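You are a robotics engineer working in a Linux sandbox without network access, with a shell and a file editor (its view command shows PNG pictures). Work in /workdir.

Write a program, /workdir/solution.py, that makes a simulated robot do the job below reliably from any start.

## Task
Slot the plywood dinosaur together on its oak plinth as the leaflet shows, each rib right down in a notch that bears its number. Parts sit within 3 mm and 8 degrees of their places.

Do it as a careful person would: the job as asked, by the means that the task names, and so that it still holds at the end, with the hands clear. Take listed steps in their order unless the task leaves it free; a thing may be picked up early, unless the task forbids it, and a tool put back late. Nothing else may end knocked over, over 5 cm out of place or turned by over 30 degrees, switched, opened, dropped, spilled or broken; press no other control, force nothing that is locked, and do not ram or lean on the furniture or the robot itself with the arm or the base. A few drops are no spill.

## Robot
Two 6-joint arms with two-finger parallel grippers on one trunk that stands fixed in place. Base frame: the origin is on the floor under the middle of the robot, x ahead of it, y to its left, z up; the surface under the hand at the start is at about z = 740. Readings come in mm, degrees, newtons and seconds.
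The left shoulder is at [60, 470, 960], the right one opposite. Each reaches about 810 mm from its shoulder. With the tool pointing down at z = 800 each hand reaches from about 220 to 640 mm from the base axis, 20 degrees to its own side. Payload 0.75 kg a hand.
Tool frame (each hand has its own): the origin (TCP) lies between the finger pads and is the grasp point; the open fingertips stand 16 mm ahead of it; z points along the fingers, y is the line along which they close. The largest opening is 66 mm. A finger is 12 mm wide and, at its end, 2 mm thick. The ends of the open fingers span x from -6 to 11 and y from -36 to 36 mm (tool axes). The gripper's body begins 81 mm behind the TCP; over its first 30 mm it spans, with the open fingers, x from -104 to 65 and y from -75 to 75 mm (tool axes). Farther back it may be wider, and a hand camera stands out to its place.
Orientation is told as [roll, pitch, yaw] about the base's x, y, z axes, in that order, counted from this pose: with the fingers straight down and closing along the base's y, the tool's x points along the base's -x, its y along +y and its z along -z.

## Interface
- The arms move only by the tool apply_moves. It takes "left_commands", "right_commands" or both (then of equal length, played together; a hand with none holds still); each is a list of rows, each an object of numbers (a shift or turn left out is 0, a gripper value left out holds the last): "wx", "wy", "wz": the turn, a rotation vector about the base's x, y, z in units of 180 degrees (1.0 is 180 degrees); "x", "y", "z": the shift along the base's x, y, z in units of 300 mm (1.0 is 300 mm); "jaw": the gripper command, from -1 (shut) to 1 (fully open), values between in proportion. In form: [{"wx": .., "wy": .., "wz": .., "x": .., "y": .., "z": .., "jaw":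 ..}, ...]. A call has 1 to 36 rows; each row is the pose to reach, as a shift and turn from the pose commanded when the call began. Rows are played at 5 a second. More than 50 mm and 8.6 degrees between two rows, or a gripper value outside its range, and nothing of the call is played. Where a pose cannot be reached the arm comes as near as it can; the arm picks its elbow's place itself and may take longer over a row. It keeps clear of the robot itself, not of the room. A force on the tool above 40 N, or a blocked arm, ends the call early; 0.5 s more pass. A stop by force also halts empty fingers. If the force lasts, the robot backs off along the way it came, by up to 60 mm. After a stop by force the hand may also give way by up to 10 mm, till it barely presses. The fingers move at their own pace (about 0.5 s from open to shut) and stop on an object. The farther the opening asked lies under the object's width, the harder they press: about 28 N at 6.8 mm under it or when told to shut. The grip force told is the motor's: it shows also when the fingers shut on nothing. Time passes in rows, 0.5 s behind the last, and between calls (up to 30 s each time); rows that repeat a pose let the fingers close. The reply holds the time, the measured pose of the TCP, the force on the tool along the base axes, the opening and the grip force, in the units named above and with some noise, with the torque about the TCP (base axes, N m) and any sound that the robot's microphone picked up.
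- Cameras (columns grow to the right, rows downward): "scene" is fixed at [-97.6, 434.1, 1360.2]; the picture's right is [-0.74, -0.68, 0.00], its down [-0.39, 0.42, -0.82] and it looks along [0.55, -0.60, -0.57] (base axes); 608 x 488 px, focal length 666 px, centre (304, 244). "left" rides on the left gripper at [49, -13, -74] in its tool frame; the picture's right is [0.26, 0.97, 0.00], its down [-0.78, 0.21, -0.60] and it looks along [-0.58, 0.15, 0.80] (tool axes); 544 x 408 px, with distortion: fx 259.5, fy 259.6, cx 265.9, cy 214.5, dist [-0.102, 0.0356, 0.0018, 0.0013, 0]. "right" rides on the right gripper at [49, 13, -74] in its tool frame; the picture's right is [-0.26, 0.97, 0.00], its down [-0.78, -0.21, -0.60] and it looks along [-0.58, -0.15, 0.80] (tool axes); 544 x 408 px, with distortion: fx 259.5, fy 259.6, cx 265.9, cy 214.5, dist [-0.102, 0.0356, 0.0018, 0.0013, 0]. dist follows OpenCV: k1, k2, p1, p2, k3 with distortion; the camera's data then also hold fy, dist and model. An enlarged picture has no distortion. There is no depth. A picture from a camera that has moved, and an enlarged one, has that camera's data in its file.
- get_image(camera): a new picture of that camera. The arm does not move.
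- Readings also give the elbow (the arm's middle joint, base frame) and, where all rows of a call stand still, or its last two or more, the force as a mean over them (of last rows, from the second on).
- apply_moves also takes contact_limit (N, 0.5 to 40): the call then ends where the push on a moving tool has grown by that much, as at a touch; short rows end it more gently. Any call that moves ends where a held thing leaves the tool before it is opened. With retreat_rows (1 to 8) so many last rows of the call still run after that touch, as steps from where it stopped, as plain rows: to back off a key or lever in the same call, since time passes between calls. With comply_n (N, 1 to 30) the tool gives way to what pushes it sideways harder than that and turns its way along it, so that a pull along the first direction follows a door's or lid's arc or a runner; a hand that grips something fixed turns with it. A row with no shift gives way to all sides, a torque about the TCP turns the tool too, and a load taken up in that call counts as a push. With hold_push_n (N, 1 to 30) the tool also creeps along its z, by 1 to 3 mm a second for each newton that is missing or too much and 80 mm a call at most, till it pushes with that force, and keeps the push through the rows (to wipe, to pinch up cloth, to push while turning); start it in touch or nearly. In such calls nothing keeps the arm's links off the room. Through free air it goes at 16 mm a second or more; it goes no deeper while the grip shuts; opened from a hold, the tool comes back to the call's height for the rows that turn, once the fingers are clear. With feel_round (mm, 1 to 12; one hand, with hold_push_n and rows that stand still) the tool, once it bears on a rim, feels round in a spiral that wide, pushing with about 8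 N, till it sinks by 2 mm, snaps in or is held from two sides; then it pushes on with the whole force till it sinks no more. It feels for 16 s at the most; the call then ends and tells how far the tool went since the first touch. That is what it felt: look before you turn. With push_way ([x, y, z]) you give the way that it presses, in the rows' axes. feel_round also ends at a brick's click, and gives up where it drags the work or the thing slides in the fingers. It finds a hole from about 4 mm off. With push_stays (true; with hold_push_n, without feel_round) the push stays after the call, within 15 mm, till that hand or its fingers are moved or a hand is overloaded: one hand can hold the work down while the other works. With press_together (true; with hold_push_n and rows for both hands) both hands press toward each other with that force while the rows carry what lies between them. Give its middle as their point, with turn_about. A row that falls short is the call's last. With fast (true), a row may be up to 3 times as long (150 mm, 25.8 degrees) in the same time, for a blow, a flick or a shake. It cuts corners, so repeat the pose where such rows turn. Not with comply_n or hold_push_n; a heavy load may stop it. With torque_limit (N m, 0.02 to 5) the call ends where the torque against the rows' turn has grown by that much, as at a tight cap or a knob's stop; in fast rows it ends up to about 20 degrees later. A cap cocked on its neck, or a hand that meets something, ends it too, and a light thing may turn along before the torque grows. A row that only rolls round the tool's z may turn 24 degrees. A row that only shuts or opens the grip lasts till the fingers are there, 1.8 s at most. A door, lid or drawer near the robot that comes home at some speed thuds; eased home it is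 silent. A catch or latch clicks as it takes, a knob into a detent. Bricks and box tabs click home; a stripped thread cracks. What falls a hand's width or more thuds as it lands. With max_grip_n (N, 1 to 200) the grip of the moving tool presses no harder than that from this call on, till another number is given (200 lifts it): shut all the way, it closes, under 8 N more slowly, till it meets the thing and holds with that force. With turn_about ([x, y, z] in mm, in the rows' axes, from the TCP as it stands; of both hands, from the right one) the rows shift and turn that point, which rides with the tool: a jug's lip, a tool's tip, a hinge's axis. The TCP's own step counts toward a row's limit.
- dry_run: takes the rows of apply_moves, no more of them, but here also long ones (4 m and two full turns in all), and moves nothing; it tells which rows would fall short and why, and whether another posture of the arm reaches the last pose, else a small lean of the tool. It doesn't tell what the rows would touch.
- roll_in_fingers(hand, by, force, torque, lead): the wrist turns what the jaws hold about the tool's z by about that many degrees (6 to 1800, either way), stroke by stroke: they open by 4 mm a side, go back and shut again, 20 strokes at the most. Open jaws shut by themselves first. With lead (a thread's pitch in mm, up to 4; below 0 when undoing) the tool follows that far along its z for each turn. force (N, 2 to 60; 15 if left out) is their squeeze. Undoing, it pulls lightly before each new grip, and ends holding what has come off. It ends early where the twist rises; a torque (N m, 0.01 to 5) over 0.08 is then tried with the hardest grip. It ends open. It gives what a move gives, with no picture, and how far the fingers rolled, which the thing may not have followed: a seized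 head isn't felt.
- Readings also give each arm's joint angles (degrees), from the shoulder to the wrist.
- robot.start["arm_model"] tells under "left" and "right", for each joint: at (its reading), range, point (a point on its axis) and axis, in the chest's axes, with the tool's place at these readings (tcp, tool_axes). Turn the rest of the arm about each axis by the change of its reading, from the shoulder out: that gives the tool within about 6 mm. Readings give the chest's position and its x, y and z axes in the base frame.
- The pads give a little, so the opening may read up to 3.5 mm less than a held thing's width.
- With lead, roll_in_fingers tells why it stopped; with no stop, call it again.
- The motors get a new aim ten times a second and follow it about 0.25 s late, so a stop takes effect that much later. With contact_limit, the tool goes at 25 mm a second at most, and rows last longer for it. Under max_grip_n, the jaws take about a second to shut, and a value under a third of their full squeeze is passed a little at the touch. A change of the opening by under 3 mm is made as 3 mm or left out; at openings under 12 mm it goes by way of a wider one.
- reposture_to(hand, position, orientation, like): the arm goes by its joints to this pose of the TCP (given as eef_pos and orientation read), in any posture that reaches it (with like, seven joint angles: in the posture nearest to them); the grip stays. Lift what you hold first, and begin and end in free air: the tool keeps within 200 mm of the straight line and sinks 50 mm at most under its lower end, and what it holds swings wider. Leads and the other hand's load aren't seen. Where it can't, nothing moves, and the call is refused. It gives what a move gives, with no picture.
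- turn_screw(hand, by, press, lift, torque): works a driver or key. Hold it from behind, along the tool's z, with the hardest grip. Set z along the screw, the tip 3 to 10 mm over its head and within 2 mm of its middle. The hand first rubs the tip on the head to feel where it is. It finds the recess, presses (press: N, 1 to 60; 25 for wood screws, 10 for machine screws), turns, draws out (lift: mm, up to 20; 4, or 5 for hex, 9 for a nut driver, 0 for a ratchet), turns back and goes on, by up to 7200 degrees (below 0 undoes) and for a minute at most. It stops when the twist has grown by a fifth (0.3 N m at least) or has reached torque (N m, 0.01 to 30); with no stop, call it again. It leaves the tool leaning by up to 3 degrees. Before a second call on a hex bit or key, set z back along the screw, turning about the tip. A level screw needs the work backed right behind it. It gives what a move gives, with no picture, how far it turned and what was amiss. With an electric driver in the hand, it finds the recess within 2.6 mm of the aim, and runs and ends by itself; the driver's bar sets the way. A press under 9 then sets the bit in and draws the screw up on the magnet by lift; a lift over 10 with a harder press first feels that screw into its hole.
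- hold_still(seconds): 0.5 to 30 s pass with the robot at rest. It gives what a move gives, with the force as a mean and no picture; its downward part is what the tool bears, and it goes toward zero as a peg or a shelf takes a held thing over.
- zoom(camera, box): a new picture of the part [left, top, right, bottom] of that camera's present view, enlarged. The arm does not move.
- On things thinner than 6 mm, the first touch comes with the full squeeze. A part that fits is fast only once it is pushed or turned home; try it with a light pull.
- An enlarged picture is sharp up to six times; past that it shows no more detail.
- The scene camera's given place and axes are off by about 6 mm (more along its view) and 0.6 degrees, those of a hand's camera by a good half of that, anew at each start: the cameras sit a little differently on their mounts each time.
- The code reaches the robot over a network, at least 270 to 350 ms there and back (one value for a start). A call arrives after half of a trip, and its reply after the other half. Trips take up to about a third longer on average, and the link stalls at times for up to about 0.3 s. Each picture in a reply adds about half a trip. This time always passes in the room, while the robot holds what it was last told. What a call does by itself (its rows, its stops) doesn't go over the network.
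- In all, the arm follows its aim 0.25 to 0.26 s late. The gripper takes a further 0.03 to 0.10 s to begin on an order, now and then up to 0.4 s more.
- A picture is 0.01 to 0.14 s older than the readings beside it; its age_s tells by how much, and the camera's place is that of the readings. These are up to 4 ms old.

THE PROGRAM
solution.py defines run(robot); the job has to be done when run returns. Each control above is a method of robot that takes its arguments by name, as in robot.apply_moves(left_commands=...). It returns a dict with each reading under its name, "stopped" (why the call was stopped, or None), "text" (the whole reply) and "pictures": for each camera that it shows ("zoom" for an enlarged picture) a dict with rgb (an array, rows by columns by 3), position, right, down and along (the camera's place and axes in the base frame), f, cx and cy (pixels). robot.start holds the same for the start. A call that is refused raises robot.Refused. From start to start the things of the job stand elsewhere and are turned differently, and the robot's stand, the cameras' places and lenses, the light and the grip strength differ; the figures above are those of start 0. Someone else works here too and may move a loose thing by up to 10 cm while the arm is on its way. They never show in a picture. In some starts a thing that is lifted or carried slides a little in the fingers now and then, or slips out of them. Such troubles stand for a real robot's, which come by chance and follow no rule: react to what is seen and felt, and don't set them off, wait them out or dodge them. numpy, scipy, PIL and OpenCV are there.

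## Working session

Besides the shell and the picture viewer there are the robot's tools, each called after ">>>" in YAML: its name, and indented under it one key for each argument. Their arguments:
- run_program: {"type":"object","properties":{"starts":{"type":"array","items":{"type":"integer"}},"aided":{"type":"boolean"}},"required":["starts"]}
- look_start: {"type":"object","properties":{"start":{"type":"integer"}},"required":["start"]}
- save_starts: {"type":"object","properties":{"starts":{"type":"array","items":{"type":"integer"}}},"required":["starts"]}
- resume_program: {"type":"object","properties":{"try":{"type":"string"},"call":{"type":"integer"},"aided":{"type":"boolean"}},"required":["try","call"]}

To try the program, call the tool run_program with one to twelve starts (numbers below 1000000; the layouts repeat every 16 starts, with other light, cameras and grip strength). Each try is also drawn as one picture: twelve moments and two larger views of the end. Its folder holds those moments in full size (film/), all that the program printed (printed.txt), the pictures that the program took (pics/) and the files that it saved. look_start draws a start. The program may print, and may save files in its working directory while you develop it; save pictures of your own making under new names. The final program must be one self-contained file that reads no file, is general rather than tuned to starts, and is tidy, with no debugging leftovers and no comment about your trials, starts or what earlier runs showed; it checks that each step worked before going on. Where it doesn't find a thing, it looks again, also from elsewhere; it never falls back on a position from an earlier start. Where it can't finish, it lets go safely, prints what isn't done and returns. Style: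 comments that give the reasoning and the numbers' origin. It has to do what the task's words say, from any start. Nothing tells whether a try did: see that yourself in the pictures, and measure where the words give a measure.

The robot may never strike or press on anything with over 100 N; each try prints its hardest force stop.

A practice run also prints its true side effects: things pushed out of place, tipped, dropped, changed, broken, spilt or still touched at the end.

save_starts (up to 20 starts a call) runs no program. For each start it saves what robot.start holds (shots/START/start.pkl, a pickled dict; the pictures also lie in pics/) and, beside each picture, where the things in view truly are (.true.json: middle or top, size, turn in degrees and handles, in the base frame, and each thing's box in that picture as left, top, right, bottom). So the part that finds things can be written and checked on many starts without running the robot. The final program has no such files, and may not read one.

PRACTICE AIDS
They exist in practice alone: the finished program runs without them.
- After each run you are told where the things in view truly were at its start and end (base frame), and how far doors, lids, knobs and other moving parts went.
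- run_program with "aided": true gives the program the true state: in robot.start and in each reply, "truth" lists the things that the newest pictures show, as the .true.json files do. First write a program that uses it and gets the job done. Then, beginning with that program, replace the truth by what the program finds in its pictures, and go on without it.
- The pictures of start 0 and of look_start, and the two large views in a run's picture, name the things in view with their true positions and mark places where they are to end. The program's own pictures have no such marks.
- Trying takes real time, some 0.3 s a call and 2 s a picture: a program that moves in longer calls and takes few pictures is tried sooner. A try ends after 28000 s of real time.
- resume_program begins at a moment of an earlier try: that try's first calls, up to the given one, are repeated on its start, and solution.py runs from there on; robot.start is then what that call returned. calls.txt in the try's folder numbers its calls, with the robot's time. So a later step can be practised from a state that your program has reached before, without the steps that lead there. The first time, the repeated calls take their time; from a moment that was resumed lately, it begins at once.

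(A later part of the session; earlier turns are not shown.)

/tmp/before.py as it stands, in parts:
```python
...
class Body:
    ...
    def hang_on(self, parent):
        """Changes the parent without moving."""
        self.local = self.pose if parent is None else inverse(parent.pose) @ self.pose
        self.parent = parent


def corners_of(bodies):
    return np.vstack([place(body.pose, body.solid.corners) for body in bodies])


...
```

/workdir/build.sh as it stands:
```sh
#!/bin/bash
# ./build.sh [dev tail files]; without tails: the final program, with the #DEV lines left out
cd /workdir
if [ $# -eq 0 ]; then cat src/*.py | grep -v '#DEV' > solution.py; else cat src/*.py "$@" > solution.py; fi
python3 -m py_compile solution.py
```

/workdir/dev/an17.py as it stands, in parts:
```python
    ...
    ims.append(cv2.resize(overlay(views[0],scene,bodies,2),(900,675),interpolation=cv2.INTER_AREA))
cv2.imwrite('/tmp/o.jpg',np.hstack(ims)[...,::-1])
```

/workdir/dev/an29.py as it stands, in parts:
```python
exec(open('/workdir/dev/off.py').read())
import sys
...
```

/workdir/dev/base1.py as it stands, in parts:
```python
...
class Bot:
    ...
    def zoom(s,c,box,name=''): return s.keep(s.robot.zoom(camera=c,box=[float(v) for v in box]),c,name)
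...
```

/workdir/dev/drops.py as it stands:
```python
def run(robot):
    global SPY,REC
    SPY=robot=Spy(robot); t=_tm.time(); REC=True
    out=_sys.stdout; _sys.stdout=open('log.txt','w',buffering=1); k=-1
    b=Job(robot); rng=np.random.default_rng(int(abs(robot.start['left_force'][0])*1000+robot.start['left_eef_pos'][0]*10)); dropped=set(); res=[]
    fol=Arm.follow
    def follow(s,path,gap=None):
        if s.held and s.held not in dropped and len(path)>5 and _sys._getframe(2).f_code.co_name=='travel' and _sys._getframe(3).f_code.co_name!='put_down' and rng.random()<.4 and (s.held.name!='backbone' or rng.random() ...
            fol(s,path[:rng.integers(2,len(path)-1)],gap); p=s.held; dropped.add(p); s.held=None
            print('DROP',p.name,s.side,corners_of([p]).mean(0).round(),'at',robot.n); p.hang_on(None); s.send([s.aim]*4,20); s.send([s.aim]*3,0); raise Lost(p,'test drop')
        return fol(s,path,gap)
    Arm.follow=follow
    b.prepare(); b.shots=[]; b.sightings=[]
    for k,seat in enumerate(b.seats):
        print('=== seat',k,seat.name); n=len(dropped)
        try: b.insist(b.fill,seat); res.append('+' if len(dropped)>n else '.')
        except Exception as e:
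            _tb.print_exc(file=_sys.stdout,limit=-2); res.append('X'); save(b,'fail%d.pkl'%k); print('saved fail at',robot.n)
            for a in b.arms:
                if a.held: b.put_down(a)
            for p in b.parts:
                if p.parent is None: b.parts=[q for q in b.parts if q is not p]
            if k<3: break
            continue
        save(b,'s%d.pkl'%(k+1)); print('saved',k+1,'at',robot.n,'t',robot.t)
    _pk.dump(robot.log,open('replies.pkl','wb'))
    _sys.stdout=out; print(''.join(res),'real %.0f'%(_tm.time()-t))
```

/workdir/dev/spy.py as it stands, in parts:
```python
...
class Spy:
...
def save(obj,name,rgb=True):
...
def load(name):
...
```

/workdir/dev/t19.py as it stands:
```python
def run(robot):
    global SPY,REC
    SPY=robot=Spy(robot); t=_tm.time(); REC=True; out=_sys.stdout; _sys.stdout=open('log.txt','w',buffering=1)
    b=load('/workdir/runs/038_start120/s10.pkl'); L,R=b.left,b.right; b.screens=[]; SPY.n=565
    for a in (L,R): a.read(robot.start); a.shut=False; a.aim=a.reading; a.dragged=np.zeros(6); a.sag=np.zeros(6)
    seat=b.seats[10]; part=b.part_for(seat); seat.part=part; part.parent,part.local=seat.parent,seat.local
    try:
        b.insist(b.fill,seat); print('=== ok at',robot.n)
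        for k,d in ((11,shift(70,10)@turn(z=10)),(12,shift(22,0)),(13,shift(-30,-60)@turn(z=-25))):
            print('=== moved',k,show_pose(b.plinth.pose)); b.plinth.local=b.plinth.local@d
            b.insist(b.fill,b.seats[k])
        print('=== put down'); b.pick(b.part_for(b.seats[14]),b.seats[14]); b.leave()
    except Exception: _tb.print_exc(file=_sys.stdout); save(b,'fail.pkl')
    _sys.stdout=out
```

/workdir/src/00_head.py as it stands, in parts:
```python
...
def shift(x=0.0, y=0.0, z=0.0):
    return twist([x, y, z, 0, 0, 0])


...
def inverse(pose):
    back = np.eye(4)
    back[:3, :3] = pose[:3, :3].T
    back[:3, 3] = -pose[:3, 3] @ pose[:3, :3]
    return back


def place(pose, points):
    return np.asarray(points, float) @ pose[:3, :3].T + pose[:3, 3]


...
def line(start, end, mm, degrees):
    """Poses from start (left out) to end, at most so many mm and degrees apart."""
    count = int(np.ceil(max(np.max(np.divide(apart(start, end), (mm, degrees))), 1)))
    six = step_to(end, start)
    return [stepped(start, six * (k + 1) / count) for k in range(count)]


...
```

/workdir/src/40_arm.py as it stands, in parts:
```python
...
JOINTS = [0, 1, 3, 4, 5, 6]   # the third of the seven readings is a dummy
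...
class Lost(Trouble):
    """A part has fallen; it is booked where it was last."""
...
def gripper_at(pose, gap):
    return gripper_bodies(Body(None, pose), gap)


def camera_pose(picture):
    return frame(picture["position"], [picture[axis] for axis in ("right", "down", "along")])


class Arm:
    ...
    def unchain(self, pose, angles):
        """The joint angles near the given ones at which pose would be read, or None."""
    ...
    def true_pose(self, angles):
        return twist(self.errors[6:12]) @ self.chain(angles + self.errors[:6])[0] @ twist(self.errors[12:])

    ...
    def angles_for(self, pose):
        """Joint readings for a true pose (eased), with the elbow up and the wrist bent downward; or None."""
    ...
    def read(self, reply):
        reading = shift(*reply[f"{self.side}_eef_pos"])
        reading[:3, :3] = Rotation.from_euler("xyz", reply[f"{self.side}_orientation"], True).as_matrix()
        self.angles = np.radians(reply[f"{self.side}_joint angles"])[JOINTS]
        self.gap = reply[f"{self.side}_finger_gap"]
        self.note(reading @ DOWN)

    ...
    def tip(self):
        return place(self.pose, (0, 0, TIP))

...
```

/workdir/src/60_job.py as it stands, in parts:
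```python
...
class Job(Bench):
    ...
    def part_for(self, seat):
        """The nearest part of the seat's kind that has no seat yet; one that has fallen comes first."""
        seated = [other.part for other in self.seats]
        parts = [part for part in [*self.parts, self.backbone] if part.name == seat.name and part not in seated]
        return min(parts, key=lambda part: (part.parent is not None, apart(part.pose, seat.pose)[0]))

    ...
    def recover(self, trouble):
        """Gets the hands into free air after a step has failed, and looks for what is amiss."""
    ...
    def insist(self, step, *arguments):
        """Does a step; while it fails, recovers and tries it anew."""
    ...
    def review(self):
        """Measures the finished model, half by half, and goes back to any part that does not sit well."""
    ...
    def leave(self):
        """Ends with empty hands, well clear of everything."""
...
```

>>> run_program:
  starts: [160,152,157,163,164,165,166,167,168,169,170,171]

```text
start 160: the program ran to its end; ended at 1516 s after 748 calls; force stops 0; side effects: none; picture: runs/054_start160/film.png
truly, at the start (base frame, mm): oak plinth middle [410.0, -139.0, 751.0], turned 90.0 degrees; leg frame middle [535.0, 155.0, 796.0], turned 0.0 degrees; leg frame middle [535.0, -495.0, 796.0], turned 0.0 degrees; dinosaur backbone middle [515.0, -179.0, 785.0], turned -90.0 degrees; size one rib middle [325.0, 155.0, 778.0], turned 0.0 degrees; size two rib middle [295.0, -495.0, 783.0], turned 0.0 degrees; size three rib middle [415.0, 155.0, 787.0], turned 0.0 degrees; size four rib middle [385.0, -495.0, 792.0], turned 0.0 degrees; size five rib middle [385.0, 155.0, 796.0], turned 0.0 degrees; size six rib middle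 [505.0, -495.0, 801.0], turned 0.0 degrees; size seven rib middle [475.0, 155.0, 805.0], turned 0.0 degrees; size seven rib middle [445.0, -495.0, 805.0], turned 0.0 degrees; size six rib middle [505.0, 155.0, 801.0], turned 0.0 degrees; size five rib middle [475.0, -495.0, 796.0], turned 0.0 degrees; size four rib middle [445.0, 155.0, 792.0], turned 0.0 degrees; size three rib middle [415.0, -495.0, 787.0], turned 0.0 degrees
truly, at the end (base frame, mm): oak plinth middle [410.0, -139.0, 751.0], turned 90.0 degrees; leg frame middle [410.0, -73.0, 800.0], turned 90.0 degrees; leg frame middle [411.0, -205.0, 800.0], turned 90.0 degrees; dinosaur backbone middle [410.0, -149.0, 843.0], turned -90.0 degrees; size one rib middle [410.0, 4.0, 840.0], turned 90.0 degrees; size two rib middle [410.0, -260.0, 844.0], turned -89.0 degrees; size three rib middle [410.0, -40.0, 849.0], turned 90.0 degrees; size four rib middle [410.0, -216.0, 856.0], turned -89.0 degrees; size five rib middle [410.0, -84.0, 862.0], turned -90.0 degrees; size six rib middle [411.0, -172.0, 867.0], turned -90.0 degrees; size seven rib middle [410.0, -128.0, 869.0], turned -90.0 degrees; size seven rib middle [410.0, -150.0, 869.0], turned -90.0 degrees; size six rib middle [410.0, -106.0, 867.0], turned -90.0 degrees; size five rib middle [410.0, -194.0, 862.0], turned -90.0 degrees; size four rib middle [410.0, -62.0, 856.0], turned -90.0 degrees; size three rib middle [411.0, -238.0, 849.0], turned 90.0 degrees
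done at 748 real 2150

start 152: the program ran to its end; ended at 1625 s after 800 calls; force stops 0; side effects: none; picture: runs/054_start152/film.png
truly, at the start (base frame, mm): oak plinth middle [429.0, -284.0, 751.0], turned -71.0 degrees; leg frame middle [635.0, 55.0, 796.0], turned 0.0 degrees; leg frame middle [635.0, -595.0, 796.0], turned 0.0 degrees; dinosaur backbone middle [615.0, -279.0, 785.0], turned -90.0 degrees; size one rib middle [425.0, 55.0, 778.0], turned 0.0 degrees; size two rib middle [395.0, -595.0, 783.0], turned 0.0 degrees; size three rib middle [515.0, 55.0, 787.0], turned 0.0 degrees; size four rib middle [485.0, -595.0, 792.0], turned 0.0 degrees; size five rib middle [485.0, 55.0, 796.0], turned 0.0 degrees; size six rib middle [605.0, -595.0, 801.0], turned 0.0 degrees; size seven rib middle [575.0, 55.0, 805.0], turned 0.0 degrees; size six rib middle [605.0, 55.0, 801.0], turned 0.0 degrees; size four rib middle [545.0, 55.0, 792.0], turned 0.0 degrees; size three rib middle [515.0, -595.0, 787.0], turned 0.0 degrees; size two rib middle [455.0, 55.0, 783.0], turned 0.0 degrees; size one rib middle [455.0, -595.0, 778.0], turned 0.0 degrees
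truly, at the end (base frame, mm): oak plinth middle [429.0, -284.0, 751.0], turned -71.0 degrees; leg frame middle [408.0, -222.0, 800.0], turned 109.0 degrees; leg frame middle [451.0, -347.0, 800.0], turned 109.0 degrees; dinosaur backbone middle [432.0, -293.0, 843.0], turned -71.0 degrees; size one rib middle [382.0, -149.0, 840.0], turned -71.0 degrees; size two rib middle [469.0, -399.0, 844.0], turned -70.0 degrees; size three rib middle [397.0, -191.0, 849.0], turned -71.0 degrees; size four rib middle [455.0, -357.0, 856.0], turned -71.0 degrees; size five rib middle [411.0, -233.0, 862.0], turned -70.0 degrees; size six rib middle [440.0, -315.0, 867.0], turned 110.0 degrees; size seven rib middle [433.0, -295.0, 869.0], turned -71.0 degrees; size seven rib middle [426.0, -274.0, 869.0], turned -71.0 degrees; size six rib middle [418.0, -253.0, 867.0], turned -71.0 degrees; size five rib middle [447.0, -336.0, 862.0], turned -71.0 degrees; size four rib middle [404.0, -212.0, 856.0], turned -70.0 degrees; size three rib middle [462.0, -378.0, 849.0], turned -70.0 degrees
done at 800 real 2299

start 157: the program ran to its end; ended at 1608 s after 773 calls; force stops 0; side effects: none; picture: runs/054_start157/film.png
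truly, at the start (base frame, mm): oak plinth middle [428.0, -310.0, 751.0], turned -99.0 degrees; leg frame middle [635.0, 55.0, 796.0], turned 0.0 degrees; leg frame middle [635.0, -595.0, 796.0], turned 0.0 degrees; dinosaur backbone middle [615.0, -279.0, 785.0], turned -90.0 degrees; size one rib middle [425.0, 55.0, 778.0], turned 0.0 degrees; size two rib middle [395.0, -595.0, 783.0], turned 0.0 degrees; size three rib middle [515.0, 55.0, 787.0], turned 0.0 degrees; size four rib middle [485.0, -595.0, 792.0], turned 0.0 degrees; size five rib middle [485.0, 55.0, 796.0], turned 0.0 degrees; size six rib middle [605.0, -595.0, 801.0], turned 0.0 degrees; size seven rib middle [575.0, 55.0, 805.0], turned 0.0 degrees; size seven rib middle [545.0, -595.0, 805.0], turned 0.0 degrees; size six rib middle [605.0, 55.0, 801.0], turned 0.0 degrees; size five rib middle [575.0, -595.0, 796.0], turned 0.0 degrees; size four rib middle [545.0, 55.0, 792.0], turned 0.0 degrees; size three rib middle [515.0, -595.0, 787.0], turned 0.0 degrees
truly, at the end (base frame, mm): oak plinth middle [428.0, -310.0, 751.0], turned -99.0 degrees; leg frame middle [438.0, -244.0, 800.0], turned 81.0 degrees; leg frame middle [417.0, -375.0, 800.0], turned 81.0 degrees; dinosaur backbone middle [426.0, -319.0, 843.0], turned -99.0 degrees; size one rib middle [449.0, -168.0, 840.0], turned -98.0 degrees; size two rib middle [409.0, -429.0, 844.0], turned 82.0 degrees; size three rib middle [442.0, -212.0, 849.0], turned -98.0 degrees; size four rib middle [416.0, -385.0, 856.0], turned 82.0 degrees; size five rib middle [436.0, -255.0, 862.0], turned -98.0 degrees; size six rib middle [433.0, -277.0, 867.0], turned 82.0 degrees; size seven rib middle [426.0, -320.0, 869.0], turned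 -98.0 degrees; size seven rib middle [429.0, -299.0, 869.0], turned 82.0 degrees; size six rib middle [423.0, -342.0, 867.0], turned -98.0 degrees; size five rib middle [419.0, -364.0, 862.0], turned 82.0 degrees; size four rib middle [439.0, -233.0, 856.0], turned 82.0 degrees; size three rib middle [412.0, -407.0, 849.0], turned 82.0 degrees
done at 773 real 2252

start 163: the program ran to its end; ended at 1605 s after 752 calls; force stops 0; side effects: none; picture: runs/054_start163/film.png
truly, at the start (base frame, mm): oak plinth middle [353.0, -146.0, 751.0], turned 71.0 degrees; leg frame middle [535.0, 155.0, 796.0], turned 0.0 degrees; leg frame middle [535.0, -495.0, 796.0], turned 0.0 degrees; dinosaur backbone middle [515.0, -179.0, 785.0], turned -90.0 degrees; size one rib middle [325.0, 155.0, 778.0], turned 0.0 degrees; size two rib middle [295.0, -495.0, 783.0], turned 0.0 degrees; size three rib middle [415.0, 155.0, 787.0], turned 0.0 degrees; size four rib middle [385.0, -495.0, 792.0], turned 0.0 degrees; size five rib middle [385.0, 155.0, 796.0], turned 0.0 degrees; size six rib middle [505.0, -495.0, 801.0], turned 0.0 degrees; size seven rib middle [475.0, 155.0, 805.0], turned 0.0 degrees; size seven rib middle [445.0, -495.0, 805.0], turned 0.0 degrees; size six rib middle [505.0, 155.0, 801.0], turned 0.0 degrees; size five rib middle [475.0, -495.0, 796.0], turned 0.0 degrees; size four rib middle [445.0, 155.0, 792.0], turned 0.0 degrees; size three rib middle [415.0, -495.0, 787.0], turned 0.0 degrees
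truly, at the end (base frame, mm): oak plinth middle [353.0, -146.0, 751.0], turned 71.0 degrees; leg frame middle [374.0, -84.0, 800.0], turned 71.0 degrees; leg frame middle [331.0, -209.0, 800.0], turned -109.0 degrees; dinosaur backbone middle [350.0, -156.0, 843.0], turned -109.0 degrees; size one rib middle [399.0, -11.0, 840.0], turned -109.0 degrees; size two rib middle [313.0, -261.0, 844.0], turned -108.0 degrees; size three rib middle [385.0, -53.0, 849.0], turned -109.0 degrees; size four rib middle [327.0, -220.0, 856.0], turned -109.0 degrees; size five rib middle [370.0, -94.0, 862.0], turned -109.0 degrees; size six rib middle [342.0, -178.0, 867.0], turned -109.0 degrees; size seven rib middle [356.0, -136.0, 869.0], turned -109.0 degrees; size seven rib middle [349.0, -157.0, 869.0], turned -108.0 degrees; size six rib middle [363.0, -115.0, 867.0], turned -109.0 degrees; size five rib middle [335.0, -199.0, 862.0], turned -109.0 degrees; size four rib middle [377.0, -74.0, 856.0], turned 71.0 degrees; size three rib middle [321.0, -240.0, 849.0], turned -109.0 degrees
done at 752 real 2279

start 164: the program ran to its end; ended at 1576 s after 750 calls; force stops 0; side effects: none; picture: runs/054_start164/film.png
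truly, at the start (base frame, mm): oak plinth middle [398.0, -185.0, 751.0], turned 80.0 degrees; leg frame middle [535.0, 55.0, 796.0], turned 0.0 degrees; leg frame middle [535.0, -595.0, 796.0], turned 0.0 degrees; dinosaur backbone middle [515.0, -279.0, 785.0], turned -90.0 degrees; size one rib middle [325.0, 55.0, 778.0], turned 0.0 degrees; size two rib middle [295.0, -595.0, 783.0], turned 0.0 degrees; size three rib middle [415.0, 55.0, 787.0], turned 0.0 degrees; size four rib middle [385.0, -595.0, 792.0], turned 0.0 degrees; size five rib middle [385.0, 55.0, 796.0], turned 0.0 degrees; size six rib middle [505.0, -595.0, 801.0], turned 0.0 degrees; size seven rib middle [475.0, 55.0, 805.0], turned 0.0 degrees; size seven rib middle [445.0, -595.0, 805.0], turned 0.0 degrees; size six rib middle [505.0, 55.0, 801.0], turned 0.0 degrees; size five rib middle [475.0, -595.0, 796.0], turned 0.0 degrees; size four rib middle [445.0, 55.0, 792.0], turned 0.0 degrees; size three rib middle [415.0, -595.0, 787.0], turned 0.0 degrees
truly, at the end (base frame, mm): oak plinth middle [398.0, -185.0, 751.0], turned 80.0 degrees; leg frame middle [410.0, -120.0, 800.0], turned 80.0 degrees; leg frame middle [386.0, -250.0, 800.0], turned 80.0 degrees; dinosaur backbone middle [397.0, -194.0, 843.0], turned -101.0 degrees; size one rib middle [425.0, -44.0, 840.0], turned -101.0 degrees; size two rib middle [376.0, -304.0, 844.0], turned -101.0 degrees; size three rib middle [416.0, -88.0, 849.0], turned -101.0 degrees; size four rib middle [384.0, -261.0, 856.0], turned -101.0 degrees; size five rib middle [408.0, -131.0, 862.0], turned -101.0 degrees; size six rib middle [392.0, -217.0, 867.0], turned -101.0 degrees; size seven rib middle [400.0, -174.0, 869.0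], turned -101.0 degrees; size seven rib middle [396.0, -196.0, 869.0], turned -101.0 degrees; size six rib middle [404.0, -153.0, 867.0], turned -101.0 degrees; size five rib middle [388.0, -239.0, 862.0], turned -101.0 degrees; size four rib middle [412.0, -109.0, 856.0], turned -101.0 degrees; size three rib middle [380.0, -282.0, 849.0], turned -100.0 degrees
done at 750 real 2237

start 165: the program ran to its end; ended at 1445 s after 692 calls; force stops 0; side effects: none; picture: runs/054_start165/film.png
truly, at the start (base frame, mm): oak plinth middle [378.0, -140.0, 751.0], turned -109.0 degrees; leg frame middle [535.0, 205.0, 796.0], turned 0.0 degrees; dinosaur backbone middle [515.0, -129.0, 785.0], turned -90.0 degrees; size one rib middle [325.0, 205.0, 778.0], turned 0.0 degrees; size two rib middle [295.0, -445.0, 783.0], turned 0.0 degrees; size three rib middle [415.0, 205.0, 787.0], turned 0.0 degrees; size four rib middle [385.0, -445.0, 792.0], turned 0.0 degrees; size five rib middle [385.0, 205.0, 796.0], turned 0.0 degrees; size six rib middle [505.0, -445.0, 801.0], turned 0.0 degrees; size seven rib middle [475.0, 205.0, 805.0], turned 0.0 degrees; size seven rib middle [445.0, -445.0, 805.0], turned 0.0 degrees; size six rib middle [505.0, 205.0, 801.0], turned 0.0 degrees; size five rib middle [475.0, -445.0, 796.0], turned 0.0 degrees; size four rib middle [445.0, 205.0, 792.0], turned 0.0 degrees; size three rib middle [415.0, -445.0, 787.0], turned 0.0 degrees; size two rib middle [355.0, 205.0, 783.0], turned 0.0 degrees
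truly, at the end (base frame, mm): oak plinth middle [378.0, -140.0, 751.0], turned -109.0 degrees; leg frame middle [399.0, -77.0, 800.0], turned 71.0 degrees; leg frame middle [356.0, -202.0, 800.0], turned -109.0 degrees; dinosaur backbone middle [374.0, -148.0, 843.0], turned -109.0 degrees; size one rib middle [425.0, -5.0, 840.0], turned -110.0 degrees; size two rib middle [338.0, -253.0, 844.0], turned -109.0 degrees; size three rib middle [410.0, -46.0, 849.0], turned -110.0 degrees; size four rib middle [352.0, -212.0, 856.0], turned -109.0 degrees; size five rib middle [396.0, -88.0, 862.0], turned -110.0 degrees; size six rib middle [367.0, -171.0, 867.0], turned -110.0 degrees; size seven rib middle [374.0, -150.0, 869.0], turned -110.0 degrees; size seven rib middle [381.0, -129.0, 869.0], turned -110.0 degrees; size six rib middle [389.0, -108.0, 867.0], turned -109.0 degrees; size five rib middle [360.0, -191.0, 862.0], turned -109.0 degrees; size four rib middle [403.0, -67.0, 856.0], turned 70.0 degrees; size three rib middle [345.0, -233.0, 849.0], turned -109.0 degrees
done at 692 real 2044

start 166: the program ran to its end; ended at 1678 s after 814 calls; force stops 0; side effects: none; picture: runs/054_start166/film.png
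truly, at the start (base frame, mm): oak plinth middle [371.0, -173.0, 751.0], turned 101.0 degrees; leg frame middle [535.0, 155.0, 796.0], turned 0.0 degrees; leg frame middle [535.0, -495.0, 796.0], turned 0.0 degrees; dinosaur backbone middle [515.0, -179.0, 785.0], turned -90.0 degrees; size one rib middle [325.0, 155.0, 778.0], turned 0.0 degrees; size two rib middle [295.0, -495.0, 783.0], turned 0.0 degrees; size three rib middle [415.0, 155.0, 787.0], turned 0.0 degrees; size four rib middle [385.0, -495.0, 792.0], turned 0.0 degrees; size five rib middle [385.0, 155.0, 796.0], turned 0.0 degrees; size six rib middle [505.0, -495.0, 801.0], turned 0.0 degrees; size seven rib middle [475.0, 155.0, 805.0], turned 0.0 degrees; size seven rib middle [445.0, -495.0, 805.0], turned 0.0 degrees; size six rib middle [505.0, 155.0, 801.0], turned 0.0 degrees; size five rib middle [475.0, -495.0, 796.0], turned 0.0 degrees; size four rib middle [445.0, 155.0, 792.0], turned 0.0 degrees; size three rib middle [415.0, -495.0, 787.0], turned 0.0 degrees
truly, at the end (base frame, mm): oak plinth middle [371.0, -173.0, 751.0], turned 101.0 degrees; leg frame middle [357.0, -108.0, 800.0], turned 101.0 degrees; leg frame middle [383.0, -237.0, 800.0], turned -79.0 degrees; dinosaur backbone middle [372.0, -182.0, 843.0], turned -79.0 degrees; size one rib middle [343.0, -33.0, 840.0], turned 100.0 degrees; size two rib middle [394.0, -292.0, 844.0], turned 102.0 degrees; size three rib middle [351.0, -76.0, 849.0], turned -79.0 degrees; size four rib middle [385.0, -248.0, 856.0], turned 102.0 degrees; size five rib middle [360.0, -119.0, 862.0], turned -78.0 degrees; size six rib middle [376.0, -205.0, 867.0], turned 102.0 degrees; size seven rib middle [368.0, -162.0, 869.0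], turned -78.0 degrees; size seven rib middle [372.0, -184.0, 869.0], turned 102.0 degrees; size six rib middle [364.0, -141.0, 867.0], turned -78.0 degrees; size five rib middle [381.0, -227.0, 862.0], turned 102.0 degrees; size four rib middle [355.0, -98.0, 856.0], turned -79.0 degrees; size three rib middle [389.0, -270.0, 849.0], turned -77.0 degrees
done at 814 real 2343

start 167: the program ran to its end; ended at 1450 s after 708 calls; force stops 0; side effects: none; picture: runs/054_start167/film.png
truly, at the start (base frame, mm): oak plinth middle [359.0, -318.0, 751.0], turned -108.0 degrees; leg frame middle [585.0, 5.0, 796.0], turned 0.0 degrees; leg frame middle [585.0, -645.0, 796.0], turned 0.0 degrees; dinosaur backbone middle [565.0, -329.0, 785.0], turned -90.0 degrees; size one rib middle [375.0, 5.0, 778.0], turned 0.0 degrees; size two rib middle [345.0, -645.0, 783.0], turned 0.0 degrees; size three rib middle [465.0, 5.0, 787.0], turned 0.0 degrees; size four rib middle [435.0, -645.0, 792.0], turned 0.0 degrees; size five rib middle [435.0, 5.0, 796.0], turned 0.0 degrees; size six rib middle [555.0, -645.0, 801.0], turned 0.0 degrees; size seven rib middle [525.0, 5.0, 805.0], turned 0.0 degrees; size seven rib middle [495.0, -645.0, 805.0], turned 0.0 degrees; size six rib middle [555.0, 5.0, 801.0], turned 0.0 degrees; size five rib middle [525.0, -645.0, 796.0], turned 0.0 degrees; size four rib middle [495.0, 5.0, 792.0], turned 0.0 degrees; size three rib middle [465.0, -645.0, 787.0], turned 0.0 degrees
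truly, at the end (base frame, mm): oak plinth middle [360.0, -318.0, 751.0], turned -108.0 degrees; leg frame middle [380.0, -255.0, 800.0], turned 72.0 degrees; leg frame middle [339.0, -381.0, 800.0], turned -108.0 degrees; dinosaur backbone middle [357.0, -327.0, 843.0], turned -108.0 degrees; size one rib middle [404.0, -182.0, 840.0], turned -108.0 degrees; size two rib middle [322.0, -433.0, 844.0], turned -107.0 degrees; size three rib middle [391.0, -224.0, 849.0], turned -108.0 degrees; size four rib middle [336.0, -391.0, 856.0], turned -108.0 degrees; size five rib middle [377.0, -266.0, 862.0], turned -108.0 degrees; size six rib middle [349.0, -349.0, 867.0], turned -108.0 degrees; size seven rib middle [363.0, -308.0, 869.0], turned -108.0 degrees; size seven rib middle [356.0, -328.0, 869.0], turned -108.0 degrees; size six rib middle [370.0, -287.0, 867.0], turned -107.0 degrees; size five rib middle [343.0, -370.0, 862.0], turned -107.0 degrees; size four rib middle [384.0, -245.0, 856.0], turned -107.0 degrees; size three rib middle [329.0, -412.0, 849.0], turned -108.0 degrees
done at 708 real 2054

start 168: the program ran to its end; ended at 1736 s after 848 calls; force stops 0; side effects: none; picture: runs/054_start168/film.png
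truly, at the start (base frame, mm): oak plinth middle [429.0, -284.0, 751.0], turned -71.0 degrees; leg frame middle [635.0, 55.0, 796.0], turned 0.0 degrees; leg frame middle [635.0, -595.0, 796.0], turned 0.0 degrees; dinosaur backbone middle [615.0, -279.0, 785.0], turned -90.0 degrees; size one rib middle [425.0, 55.0, 778.0], turned 0.0 degrees; size two rib middle [395.0, -595.0, 783.0], turned 0.0 degrees; size three rib middle [515.0, 55.0, 787.0], turned 0.0 degrees; size four rib middle [485.0, -595.0, 792.0], turned 0.0 degrees; size five rib middle [485.0, 55.0, 796.0], turned 0.0 degrees; size six rib middle [605.0, -595.0, 801.0], turned 0.0 degrees; size seven rib middle [575.0, 55.0, 805.0], turned 0.0 degrees; size seven rib middle [545.0, -595.0, 805.0], turned 0.0 degrees; size six rib middle [605.0, 55.0, 801.0], turned 0.0 degrees; size five rib middle [575.0, -595.0, 796.0], turned 0.0 degrees; size four rib middle [545.0, 55.0, 792.0], turned 0.0 degrees; size three rib middle [515.0, -595.0, 787.0], turned 0.0 degrees
truly, at the end (base frame, mm): oak plinth middle [429.0, -284.0, 751.0], turned -71.0 degrees; leg frame middle [408.0, -222.0, 800.0], turned 109.0 degrees; leg frame middle [451.0, -347.0, 800.0], turned 109.0 degrees; dinosaur backbone middle [432.0, -293.0, 843.0], turned -71.0 degrees; size one rib middle [382.0, -149.0, 840.0], turned -71.0 degrees; size two rib middle [469.0, -399.0, 844.0], turned 109.0 degrees; size three rib middle [397.0, -191.0, 849.0], turned -71.0 degrees; size four rib middle [454.0, -357.0, 856.0], turned 109.0 degrees; size five rib middle [411.0, -232.0, 862.0], turned -71.0 degrees; size six rib middle [440.0, -316.0, 867.0], turned 109.0 degrees; size seven rib middle [433.0, -294.0, 869.0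], turned -71.0 degrees; size seven rib middle [426.0, -274.0, 869.0], turned 109.0 degrees; size six rib middle [419.0, -253.0, 867.0], turned -71.0 degrees; size five rib middle [447.0, -336.0, 862.0], turned 109.0 degrees; size four rib middle [404.0, -212.0, 856.0], turned 109.0 degrees; size three rib middle [462.0, -378.0, 849.0], turned 109.0 degrees
done at 848 real 2408

start 169: the program ran to its end; ended at 1484 s after 735 calls; force stops 0; side effects: none; picture: runs/054_start169/film.png
truly, at the start (base frame, mm): oak plinth middle [464.0, -330.0, 751.0], turned 76.0 degrees; leg frame middle [635.0, 55.0, 796.0], turned 0.0 degrees; leg frame middle [635.0, -595.0, 796.0], turned 0.0 degrees; dinosaur backbone middle [615.0, -279.0, 785.0], turned -90.0 degrees; size one rib middle [425.0, 55.0, 778.0], turned 0.0 degrees; size two rib middle [395.0, -595.0, 783.0], turned 0.0 degrees; size three rib middle [515.0, 55.0, 787.0], turned 0.0 degrees; size four rib middle [485.0, -595.0, 792.0], turned 0.0 degrees; size five rib middle [485.0, 55.0, 796.0], turned 0.0 degrees; size six rib middle [605.0, -595.0, 801.0], turned 0.0 degrees; size seven rib middle [575.0, 55.0, 805.0], turned 0.0 degrees; size seven rib middle [545.0, -595.0, 805.0], turned 0.0 degrees; size six rib middle [605.0, 55.0, 801.0], turned 0.0 degrees; size five rib middle [575.0, -595.0, 796.0], turned 0.0 degrees; size four rib middle [545.0, 55.0, 792.0], turned 0.0 degrees; size three rib middle [515.0, -595.0, 787.0], turned 0.0 degrees
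truly, at the end (base frame, mm): oak plinth middle [464.0, -330.0, 751.0], turned 76.0 degrees; leg frame middle [480.0, -267.0, 800.0], turned 76.0 degrees; leg frame middle [448.0, -395.0, 800.0], turned 76.0 degrees; dinosaur backbone middle [461.0, -340.0, 843.0], turned -104.0 degrees; size one rib middle [499.0, -192.0, 840.0], turned -105.0 degrees; size two rib middle [434.0, -448.0, 844.0], turned -105.0 degrees; size three rib middle [489.0, -235.0, 849.0], turned -105.0 degrees; size four rib middle [444.0, -405.0, 856.0], turned 76.0 degrees; size five rib middle [450.0, -384.0, 862.0], turned -105.0 degrees; size six rib middle [472.0, -299.0, 867.0], turned 75.0 degrees; size seven rib middle [461.0, -341.0, 869.0], turned -105.0 degrees; size seven rib middle [466.0, -320.0, 869.0], turned 75.0 degrees; size six rib middle [455.0, -363.0, 867.0], turned -105.0 degrees; size five rib middle [477.0, -277.0, 862.0], turned 75.0 degrees; size four rib middle [483.0, -256.0, 856.0], turned -105.0 degrees; size three rib middle [439.0, -427.0, 849.0], turned 75.0 degrees
done at 735 real 2101

start 170: the program ran to its end; ended at 1613 s after 771 calls; force stops 0; side effects: none; picture: runs/054_start170/film.png
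truly, at the start (base frame, mm): oak plinth middle [395.0, -280.0, 751.0], turned -71.0 degrees; leg frame middle [585.0, 5.0, 796.0], turned 0.0 degrees; leg frame middle [585.0, -645.0, 796.0], turned 0.0 degrees; dinosaur backbone middle [565.0, -329.0, 785.0], turned -90.0 degrees; size one rib middle [375.0, 5.0, 778.0], turned 0.0 degrees; size two rib middle [345.0, -645.0, 783.0], turned 0.0 degrees; size three rib middle [465.0, 5.0, 787.0], turned 0.0 degrees; size four rib middle [435.0, -645.0, 792.0], turned 0.0 degrees; size five rib middle [435.0, 5.0, 796.0], turned 0.0 degrees; size six rib middle [555.0, -645.0, 801.0], turned 0.0 degrees; size seven rib middle [525.0, 5.0, 805.0], turned 0.0 degrees; size seven rib middle [495.0, -645.0, 805.0], turned 0.0 degrees; size six rib middle [555.0, 5.0, 801.0], turned 0.0 degrees; size five rib middle [525.0, -645.0, 796.0], turned 0.0 degrees; size four rib middle [495.0, 5.0, 792.0], turned 0.0 degrees; size three rib middle [465.0, -645.0, 787.0], turned 0.0 degrees
truly, at the end (base frame, mm): oak plinth middle [395.0, -280.0, 751.0], turned -71.0 degrees; leg frame middle [374.0, -217.0, 800.0], turned 108.0 degrees; leg frame middle [416.0, -343.0, 800.0], turned -71.0 degrees; dinosaur backbone middle [398.0, -289.0, 843.0], turned -72.0 degrees; size one rib middle [350.0, -144.0, 840.0], turned -72.0 degrees; size two rib middle [433.0, -395.0, 844.0], turned 109.0 degrees; size three rib middle [364.0, -186.0, 849.0], turned -72.0 degrees; size four rib middle [419.0, -353.0, 856.0], turned 109.0 degrees; size five rib middle [378.0, -228.0, 862.0], turned -72.0 degrees; size six rib middle [405.0, -311.0, 867.0], turned 108.0 degrees; size seven rib middle [392.0, -270.0, 869.0], turned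 -72.0 degrees; size seven rib middle [399.0, -291.0, 869.0], turned 108.0 degrees; size six rib middle [385.0, -249.0, 867.0], turned -72.0 degrees; size five rib middle [412.0, -332.0, 862.0], turned 108.0 degrees; size four rib middle [371.0, -207.0, 856.0], turned -72.0 degrees; size three rib middle [426.0, -374.0, 849.0], turned 108.0 degrees
done at 771 real 2292

start 171: the program ran to its end; ended at 1437 s after 694 calls; force stops 0; side effects: none; picture: runs/054_start171/film.png
truly, at the start (base frame, mm): oak plinth middle [383.0, -271.0, 751.0], turned 66.0 degrees; leg frame middle [585.0, 5.0, 796.0], turned 0.0 degrees; leg frame middle [585.0, -645.0, 796.0], turned 0.0 degrees; dinosaur backbone middle [565.0, -329.0, 785.0], turned -90.0 degrees; size one rib middle [375.0, 5.0, 778.0], turned 0.0 degrees; size two rib middle [345.0, -645.0, 783.0], turned 0.0 degrees; size three rib middle [465.0, 5.0, 787.0], turned 0.0 degrees; size four rib middle [435.0, -645.0, 792.0], turned 0.0 degrees; size five rib middle [435.0, 5.0, 796.0], turned 0.0 degrees; size six rib middle [555.0, -645.0, 801.0], turned 0.0 degrees; size seven rib middle [525.0, 5.0, 805.0], turned 0.0 degrees; size seven rib middle [495.0, -645.0, 805.0], turned 0.0 degrees; size six rib middle [555.0, 5.0, 801.0], turned 0.0 degrees; size five rib middle [525.0, -645.0, 796.0], turned 0.0 degrees; size four rib middle [495.0, 5.0, 792.0], turned 0.0 degrees; size three rib middle [465.0, -645.0, 787.0], turned 0.0 degrees
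truly, at the end (base frame, mm): oak plinth middle [383.0, -271.0, 751.0], turned 66.0 degrees; leg frame middle [410.0, -211.0, 800.0], turned 66.0 degrees; leg frame middle [356.0, -332.0, 800.0], turned -114.0 degrees; dinosaur backbone middle [379.0, -280.0, 843.0], turned -114.0 degrees; size one rib middle [441.0, -141.0, 840.0], turned -114.0 degrees; size two rib middle [333.0, -382.0, 844.0], turned 66.0 degrees; size three rib middle [423.0, -181.0, 849.0], turned -114.0 degrees; size four rib middle [351.0, -342.0, 856.0], turned 66.0 degrees; size five rib middle [405.0, -221.0, 862.0], turned -114.0 degrees; size six rib middle [369.0, -301.0, 867.0], turned 65.0 degrees; size seven rib middle [387.0, -262.0, 869.0], turned -114.0 degrees; size seven rib middle [378.0, -282.0, 869.0], turned 65.0 degrees; size six rib middle [396.0, -241.0, 867.0], turned -114.0 degrees; size five rib middle [360.0, -322.0, 862.0], turned 66.0 degrees; size four rib middle [414.0, -201.0, 856.0], turned -114.0 degrees; size three rib middle [342.0, -362.0, 849.0], turned 66.0 degrees
done at 694 real 2038
```

```bash
cd /workdir; for r in runs/054_*; do echo "== ${r: -3} $(grep ' sits ' $r/log.txt | awk '{if($2>m)m=$2; if($4>d)d=$4} END{print "max",m,"mm",d,"deg"}')"; grep -n -E 'Setback|!! [^t]' $r/log.txt | cut -c1-200; done
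cat > dev/t26.py <<'E'
def run(robot):
    global SPY,REC
    SPY=robot=Spy(robot); REC=True; out=_sys.stdout; _sys.stdout=open('log.txt','w',buffering=1)
    b=load('/workdir/runs/054_start160/s16.pkl'); L,R=b.left,b.right; SPY.n=644
    for a in (L,R): a.read(robot.start); a.shut=False; a.aim=a.reading; a.dragged=np.zeros(6); a.sag=np.zeros(6)
    part=b.part_for(b.seats[16]); part.hang_on(None); part.local=shift(z=80)@part.local
    try:
        b.recover(Lost(part,'slipped'))
        for k in (16,17,18):
            print('=== seat',k); b.insist(b.fill,b.seats[k]); print('=== ok at',robot.n)
        b.review(); b.leave(); msg='done'
    except Exception as e: _tb.print_exc(file=_sys.stdout); save(b,'fail.pkl'); msg=repr(e)
    _sys.stdout=out; print(msg)
E
./build.sh dev/spy.py dev/t26.py
```

```text
== 152 max 0.8 mm 1.4 deg
== 157 max 1.6 mm 1.3 deg
== 160 max 1.0 mm 0.8 deg
== 163 max 1.0 mm 1.1 deg
== 164 max 0.8 mm 0.9 deg
== 165 max 1.2 mm 1.0 deg
== 166 max 0.8 mm 1.2 deg
247:Setback: the rib 1 has slid too far in the fingers.
== 167 max 2.4 mm 1.5 deg
== 168 max 0.8 mm 1.4 deg
149:Setback: the rib 4 has slid too far in the fingers.
== 169 max 1.0 mm 1.2 deg
== 170 max 1.2 mm 1.0 deg
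384: 1.1 take miss 28 [-3.3 -1.4  6.9]Setback: the fingers do not get round the spike.
== 171 max 1.0 mm 0.9 deg
```

>>> resume_program:
  try: "053_start160"
  call: 644

```text
start 160: the program ran to its end; ended at 1555 s after 86 calls; force stops 6, the hardest at 58 N; side effects: none; picture: runs/055_start160/film.png
truly, at the start (base frame, mm): oak plinth middle [410.0, -139.0, 751.0], turned 90.0 degrees; leg frame middle [535.0, 155.0, 796.0], turned 0.0 degrees; leg frame middle [535.0, -495.0, 796.0], turned 0.0 degrees; dinosaur backbone middle [515.0, -179.0, 785.0], turned -90.0 degrees; size one rib middle [325.0, 155.0, 778.0], turned 0.0 degrees; size two rib middle [295.0, -495.0, 783.0], turned 0.0 degrees; size three rib middle [415.0, 155.0, 787.0], turned 0.0 degrees; size four rib middle [385.0, -495.0, 792.0], turned 0.0 degrees; size five rib middle [385.0, 155.0, 796.0], turned 0.0 degrees; size six rib middle [505.0, -495.0, 801.0], turned 0.0 degrees; size seven rib middle [475.0, 155.0, 805.0], turned 0.0 degrees; size seven rib middle [445.0, -495.0, 805.0], turned 0.0 degrees; size six rib middle [505.0, 155.0, 801.0], turned 0.0 degrees; size five rib middle [475.0, -495.0, 796.0], turned 0.0 degrees; size four rib middle [445.0, 155.0, 792.0], turned 0.0 degrees; size three rib middle [415.0, -495.0, 787.0], turned 0.0 degrees
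truly, at the end (base frame, mm): oak plinth middle [410.0, -139.0, 751.0], turned 90.0 degrees; leg frame middle [410.0, -73.0, 800.0], turned 90.0 degrees; leg frame middle [410.0, -205.0, 800.0], turned 90.0 degrees; dinosaur backbone middle [410.0, -149.0, 843.0], turned -90.0 degrees; size one rib middle [411.0, 4.0, 840.0], turned 90.0 degrees; size two rib middle [411.0, -260.0, 844.0], turned -90.0 degrees; size three rib middle [411.0, -40.0, 849.0], turned 90.0 degrees; size four rib middle [410.0, -216.0, 856.0], turned -90.0 degrees; size five rib middle [410.0, -84.0, 862.0], turned -90.0 degrees; size six rib middle [411.0, -172.0, 867.0], turned -90.0 degrees; size seven rib middle [410.0, -128.0, 869.0], turned -90.0 degrees; size seven rib middle [353.0, -662.0, 743.0], turned 113.0 degrees; size six rib middle [410.0, -106.0, 867.0], turned -89.0 degrees; size five rib middle [411.0, -194.0, 862.0], turned -90.0 degrees; size four rib middle [410.0, -62.0, 856.0], turned -90.0 degrees; size three rib middle [410.0, -238.0, 849.0], turned -90.0 degrees
Stopped('the right arm was stopped: stopped in row 6 (right hand): the arm was blocked (hand on something outside); the commanded pose is now the measured one')
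```

```bash
cd /workdir; cut -c1-210 runs/055_start160/log.txt | grep -v 'find_part S' | head -24; ls runs/055_start160/film; python3 - <<'E'
import json,glob,numpy as np
np.set_printoptions(precision=2,suppress=True)
r='runs/055_start160'
for f in sorted(glob.glob(r+'/pics/*zoom.json'))[:12]:
    j=json.load(open(f)); j=j.get('camera',j) if isinstance(j.get('camera'),dict) else j
    print(f[-13:],np.array(j['position']),np.array(j['along']))
E
tail -86 runs/055_start160/calls.txt | head -30 | awk '{printf "%s:%s:%s ", $1,$2,substr($4,1,1)}'
```

```text
  lies [ 333.9 -609.2  742.6] [88.  22.3 22.2] [ 358.5 -654.8  742.6]
=== seat 16
 choose 10.56050187691202 215 14 of 437
 pick right 28.6 [ 334. -609.  743.] [-16.5  -1.   57.7] [  17.5  118.2 -118.2]
  fit3@665 take S | rib 7 d=[ 0.2 -0.2 -0. ] [-0.2 -0.   0.1] sup 0.94/137
 1.7 take miss 12 [-0.2  0.8 -0.3]
 take miss 12 [-0.2  0.7 -0.2]
Setback: the fingers closed to 33.9 mm on the rib 7.
   !! trouble at 669
   !! stopped: stopped in row 4 (right hand): the force on the tool passed its limit at 57 N (the readings are from after the stop); the commanded pose is now the measured one
Setback: the right arm was stopped: stopped in row 4 (right hand): the force on the tool passed its limit at 57 N (the readings are from after the stop); the commanded pose is now the measured one.
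   !! trouble at 680
   !! stopped: stopped in row 16 (right hand): the force on the tool passed its limit at 40 N (the readings are from after the stop); the commanded pose is now the measured one
Setback: the right arm was stopped: stopped in row 16 (right hand): the force on the tool passed its limit at 40 N (the readings are from after the stop); the commanded pose is now the measured one.
   !! trouble at 687
   !! stopped: stopped in row 4 (right hand): the force on the tool passed its limit at 58 N (the readings are from after the stop); the commanded pose is now the measured one
Setback: the right arm was stopped: stopped in row 4 (right hand): the force on the tool passed its limit at 58 N (the readings are from after the stop); the commanded pose is now the measured one.
   !! trouble at 696
   !! stopped: stopped in row 17 (right hand): the force on the tool passed its limit at 40 N (the readings are from after the stop); the commanded pose is now the measured one
Setback: the right arm was stopped: stopped in row 17 (right hand): the force on the tool passed its limit at 40 N (the readings are from after the stop); the commanded pose is now the measured one.
   !! trouble at 703
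   !! stopped: stopped in row 4 (right hand): the force on the tool passed its limit at 55 N (the readings are from after the stop); the commanded pose is now the measured one
Setback: the right arm was stopped: stopped in row 4 (right hand): the force on the tool passed its limit at 55 N (the readings are from after the stop); the commanded pose is now the measured one.
   !! trouble at 712
00_0s.png
01_37s.png
02_93s.png
03_175s.png
04_247s.png
05_351s.png
06_547s.png
07_754s.png
08_932s.png
09_1093s.png
10_1348s.png
11_1555s.png
705_zoom.json [ 396.3 -213.9 1067.9] [ 0.09 -0.87 -0.48]
707_zoom.json [ 380.6 -465.2 1109.5] [ 0.49 -0.16 -0.86]
709_zoom.json [ 300.5 -746.  1073.1] [ 0.5   0.74 -0.45]
711_zoom.json [ 474.1 -701.2 1083.6] [-0.07  0.79 -0.61]
714_zoom.json [ 430.4 -408.7 1050.8] [-0.33 -0.81 -0.48]
716_zoom.json [ 309.9 -604.1 1075.8] [ 0.36 -0.36 -0.86]
719_zoom.json [ 130.2 -790.7 1045.3] [ 0.79  0.41 -0.45]
721_zoom.json [ 285.3 -831.  1053.3] [ 0.32  0.72 -0.62]
723_zoom.json [ 287.1 -662.7  878.4] [ 0.61 -0.04 -0.8 ]
733_zoom.json [ 440.7 -382.4 1072.5] [-0.33 -0.81 -0.49]
735_zoom.json [ 308.  -601.4 1109.2] [ 0.37 -0.37 -0.86]
737_zoom.json [ 114.2 -799.3 1069.9] [ 0.76  0.48 -0.44]
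645:1300.2:a 646:1302.4:a 647:1308.6:a 648:1308.9:z 649:1313.3:a 650:1313.6:z 651:1318.1:a 652:1318.4:z 653:1321.8:a 654:1322.1:z 655:1337.7:a 656:1338.8:a 657:1339.0:z 658:1343.5:a 659:1343.8:z 660:1348.2:a 661:1348.5:z 662:1351.8:a 663:1352.1:z 664:1365.4:a 665:1365.7:z 666:1368.4:a 667:1370.0:a 668:1371.2:a 669:1377.4:a 670:1379.6:a 671:1381.8:a 672:1384.0:a 673:1388.5:a 674:1395.5:a 
```

View /workdir/runs/055_start160/film.png

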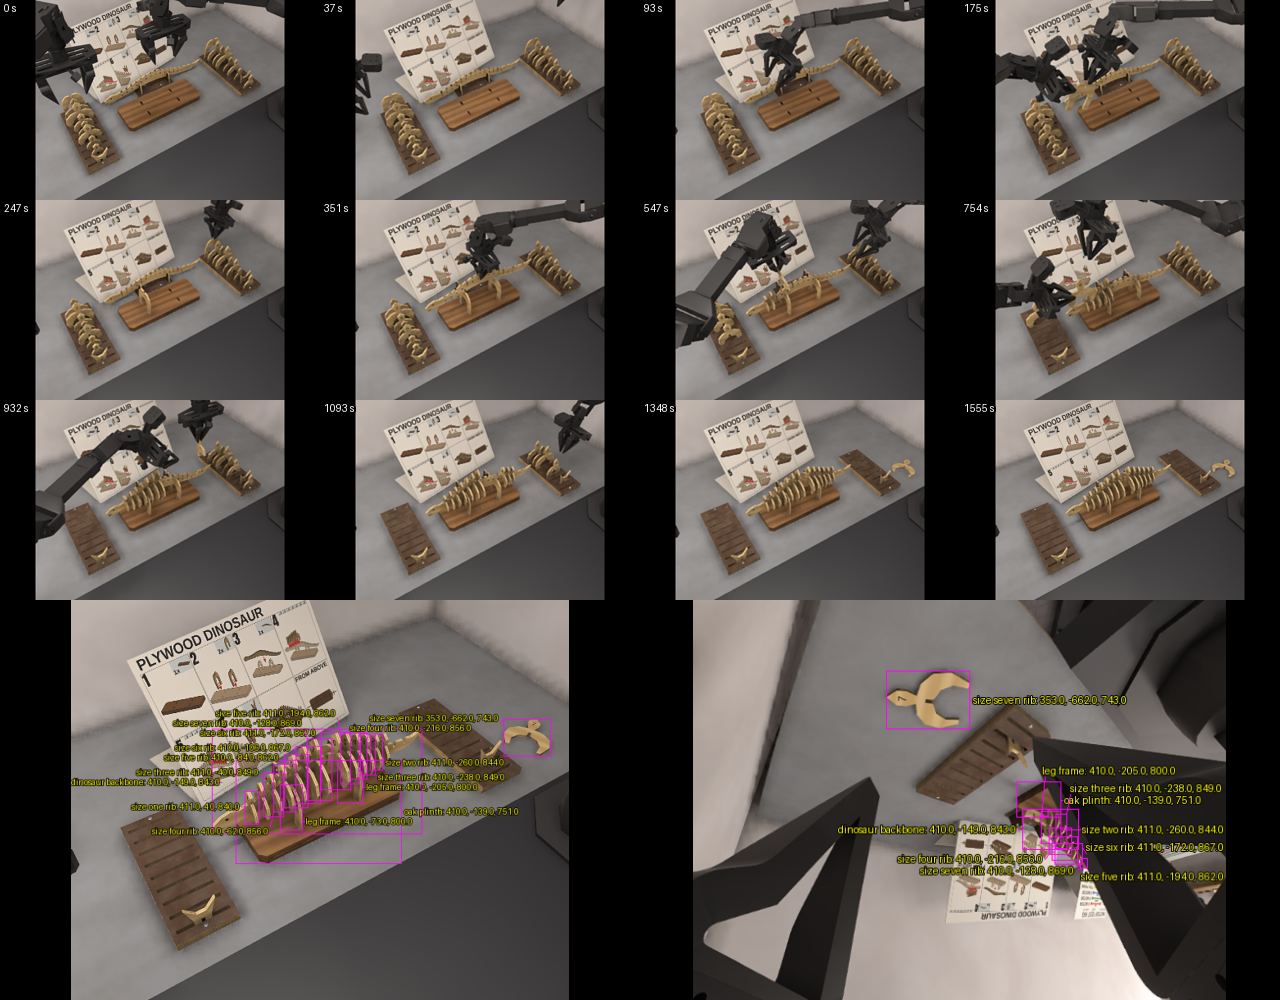

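```bash
cd /workdir; cat > dev/an30.py <<'E'
exec(open('/workdir/dev/off.py').read())
import gc
ims=[]
for run in ('054_start160','054_start167','054_start169'):
    b=load('/workdir/runs/%s/s0.pkl'%run); R=b.right; rack=b.racks[R].pose[:3,3]; print(run,rack.round())
    import json
    best=[]
    for f in sorted(glob.glob('/workdir/runs/%s/pics/*zoom.json'%run))[:18]:
        j=json.load(open(f)); j=j.get('camera',j) if isinstance(j.get('camera'),dict) else j
        if j['position'][1]<-100 and j['along'][1]<-.5: best.append((j['along'][2],f,j))
    _,f,j=max(best,key=lambda e:e[0])
    read=camera_pose(j)@inverse(R.told_mount)
    a=R.unchain(read,R.angles_for(read)); cam=R.true_pose(a)@R.mount
    im=cv2.imread(f[:-4]+'png')
    X,Y=np.meshgrid(np.arange(500,-350,-2.),np.arange(100,-600,-2.),indexing='ij')
    P=place(inverse(cam),np.dstack([X+rack[0],Y+rack[1],np.full_like(X,b.table)]))
    px=np.float32(P[...,:2]/np.maximum(P[...,2:],1)*j['f']+[j['cx'],j['cy']])
    o=cv2.remap(im,px,None,cv2.INTER_LINEAR)
    for y in range(0,-600,-100):
        c=(100-y)//2; cv2.line(o,(c,0),(c,12),(0,255,255),1); cv2.line(o,(c,200),(c,300),(0,255,255),1); cv2.putText(o,str(y),(c+2,22),0,.4,(0,255,255),1)
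    for x in range(400,-350,-100):
        c=(500-x)//2; cv2.line(o,(0,c),(12,c),(0,255,255),1); cv2.putText(o,str(x),(14,c+4),0,.4,(0,255,255),1)
    ims.append(o)
cv2.imwrite('/tmp/o.jpg',np.hstack(ims))
E
python3 dev/an30.py; python3 - <<'E'
exec(open('/workdir/dev/off.py').read())
b=load('/workdir/runs/055_start160/fail.pkl'); R=b.right
print('at last stop: gripper min y',corners_of(R.bodies)[:,1].min().round(), 'rack y',b.racks[R].pose[1,3].round(), R.tip.round())
import pickle
for r in sorted(glob.glob('/workdir/runs/054_*'))[:12]:
    b=load(r+'/s0.pkl'); R=b.right; m=[]
    for n,k,d in pickle.load(open(r+'/replies.pkl','rb')):
        if 'right_joint angles' in d:
            pose=R.true_pose(np.radians(d['right_joint angles'])[JOINTS]); m.append((corners_of(gripper_at(pose,20))[:,1].min()-b.racks[R].pose[1,3],n))
    print(r[-3:],round(b.racks[R].pose[1,3]),np.round(min(m)),end=' | ')
E
```

```text
054_start160 [ 422. -494.  758.]
054_start167 [ 467. -646.  758.]
054_start169 [ 520. -592.  757.]
at last stop: gripper min y -879.0 rack y -494.0 [ 227. -757. 1017.]
152 -599 [-185.  466.] | 157 -595 [-197.   26.] | 160 -494 [-191.   26.] | 163 -494 [-194.   27.] | 164 -589 [-190.   26.] | 165 -444 [-199.   26.] | 166 -498 [-184.  575.] | 167 -646 [-201.   26.] | 168 -599 [-187.   26.] | 169 -592 [-195.   26.] | 170 -645 [-193.   26.] | 171 -647 [-194.   26.] | 
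```

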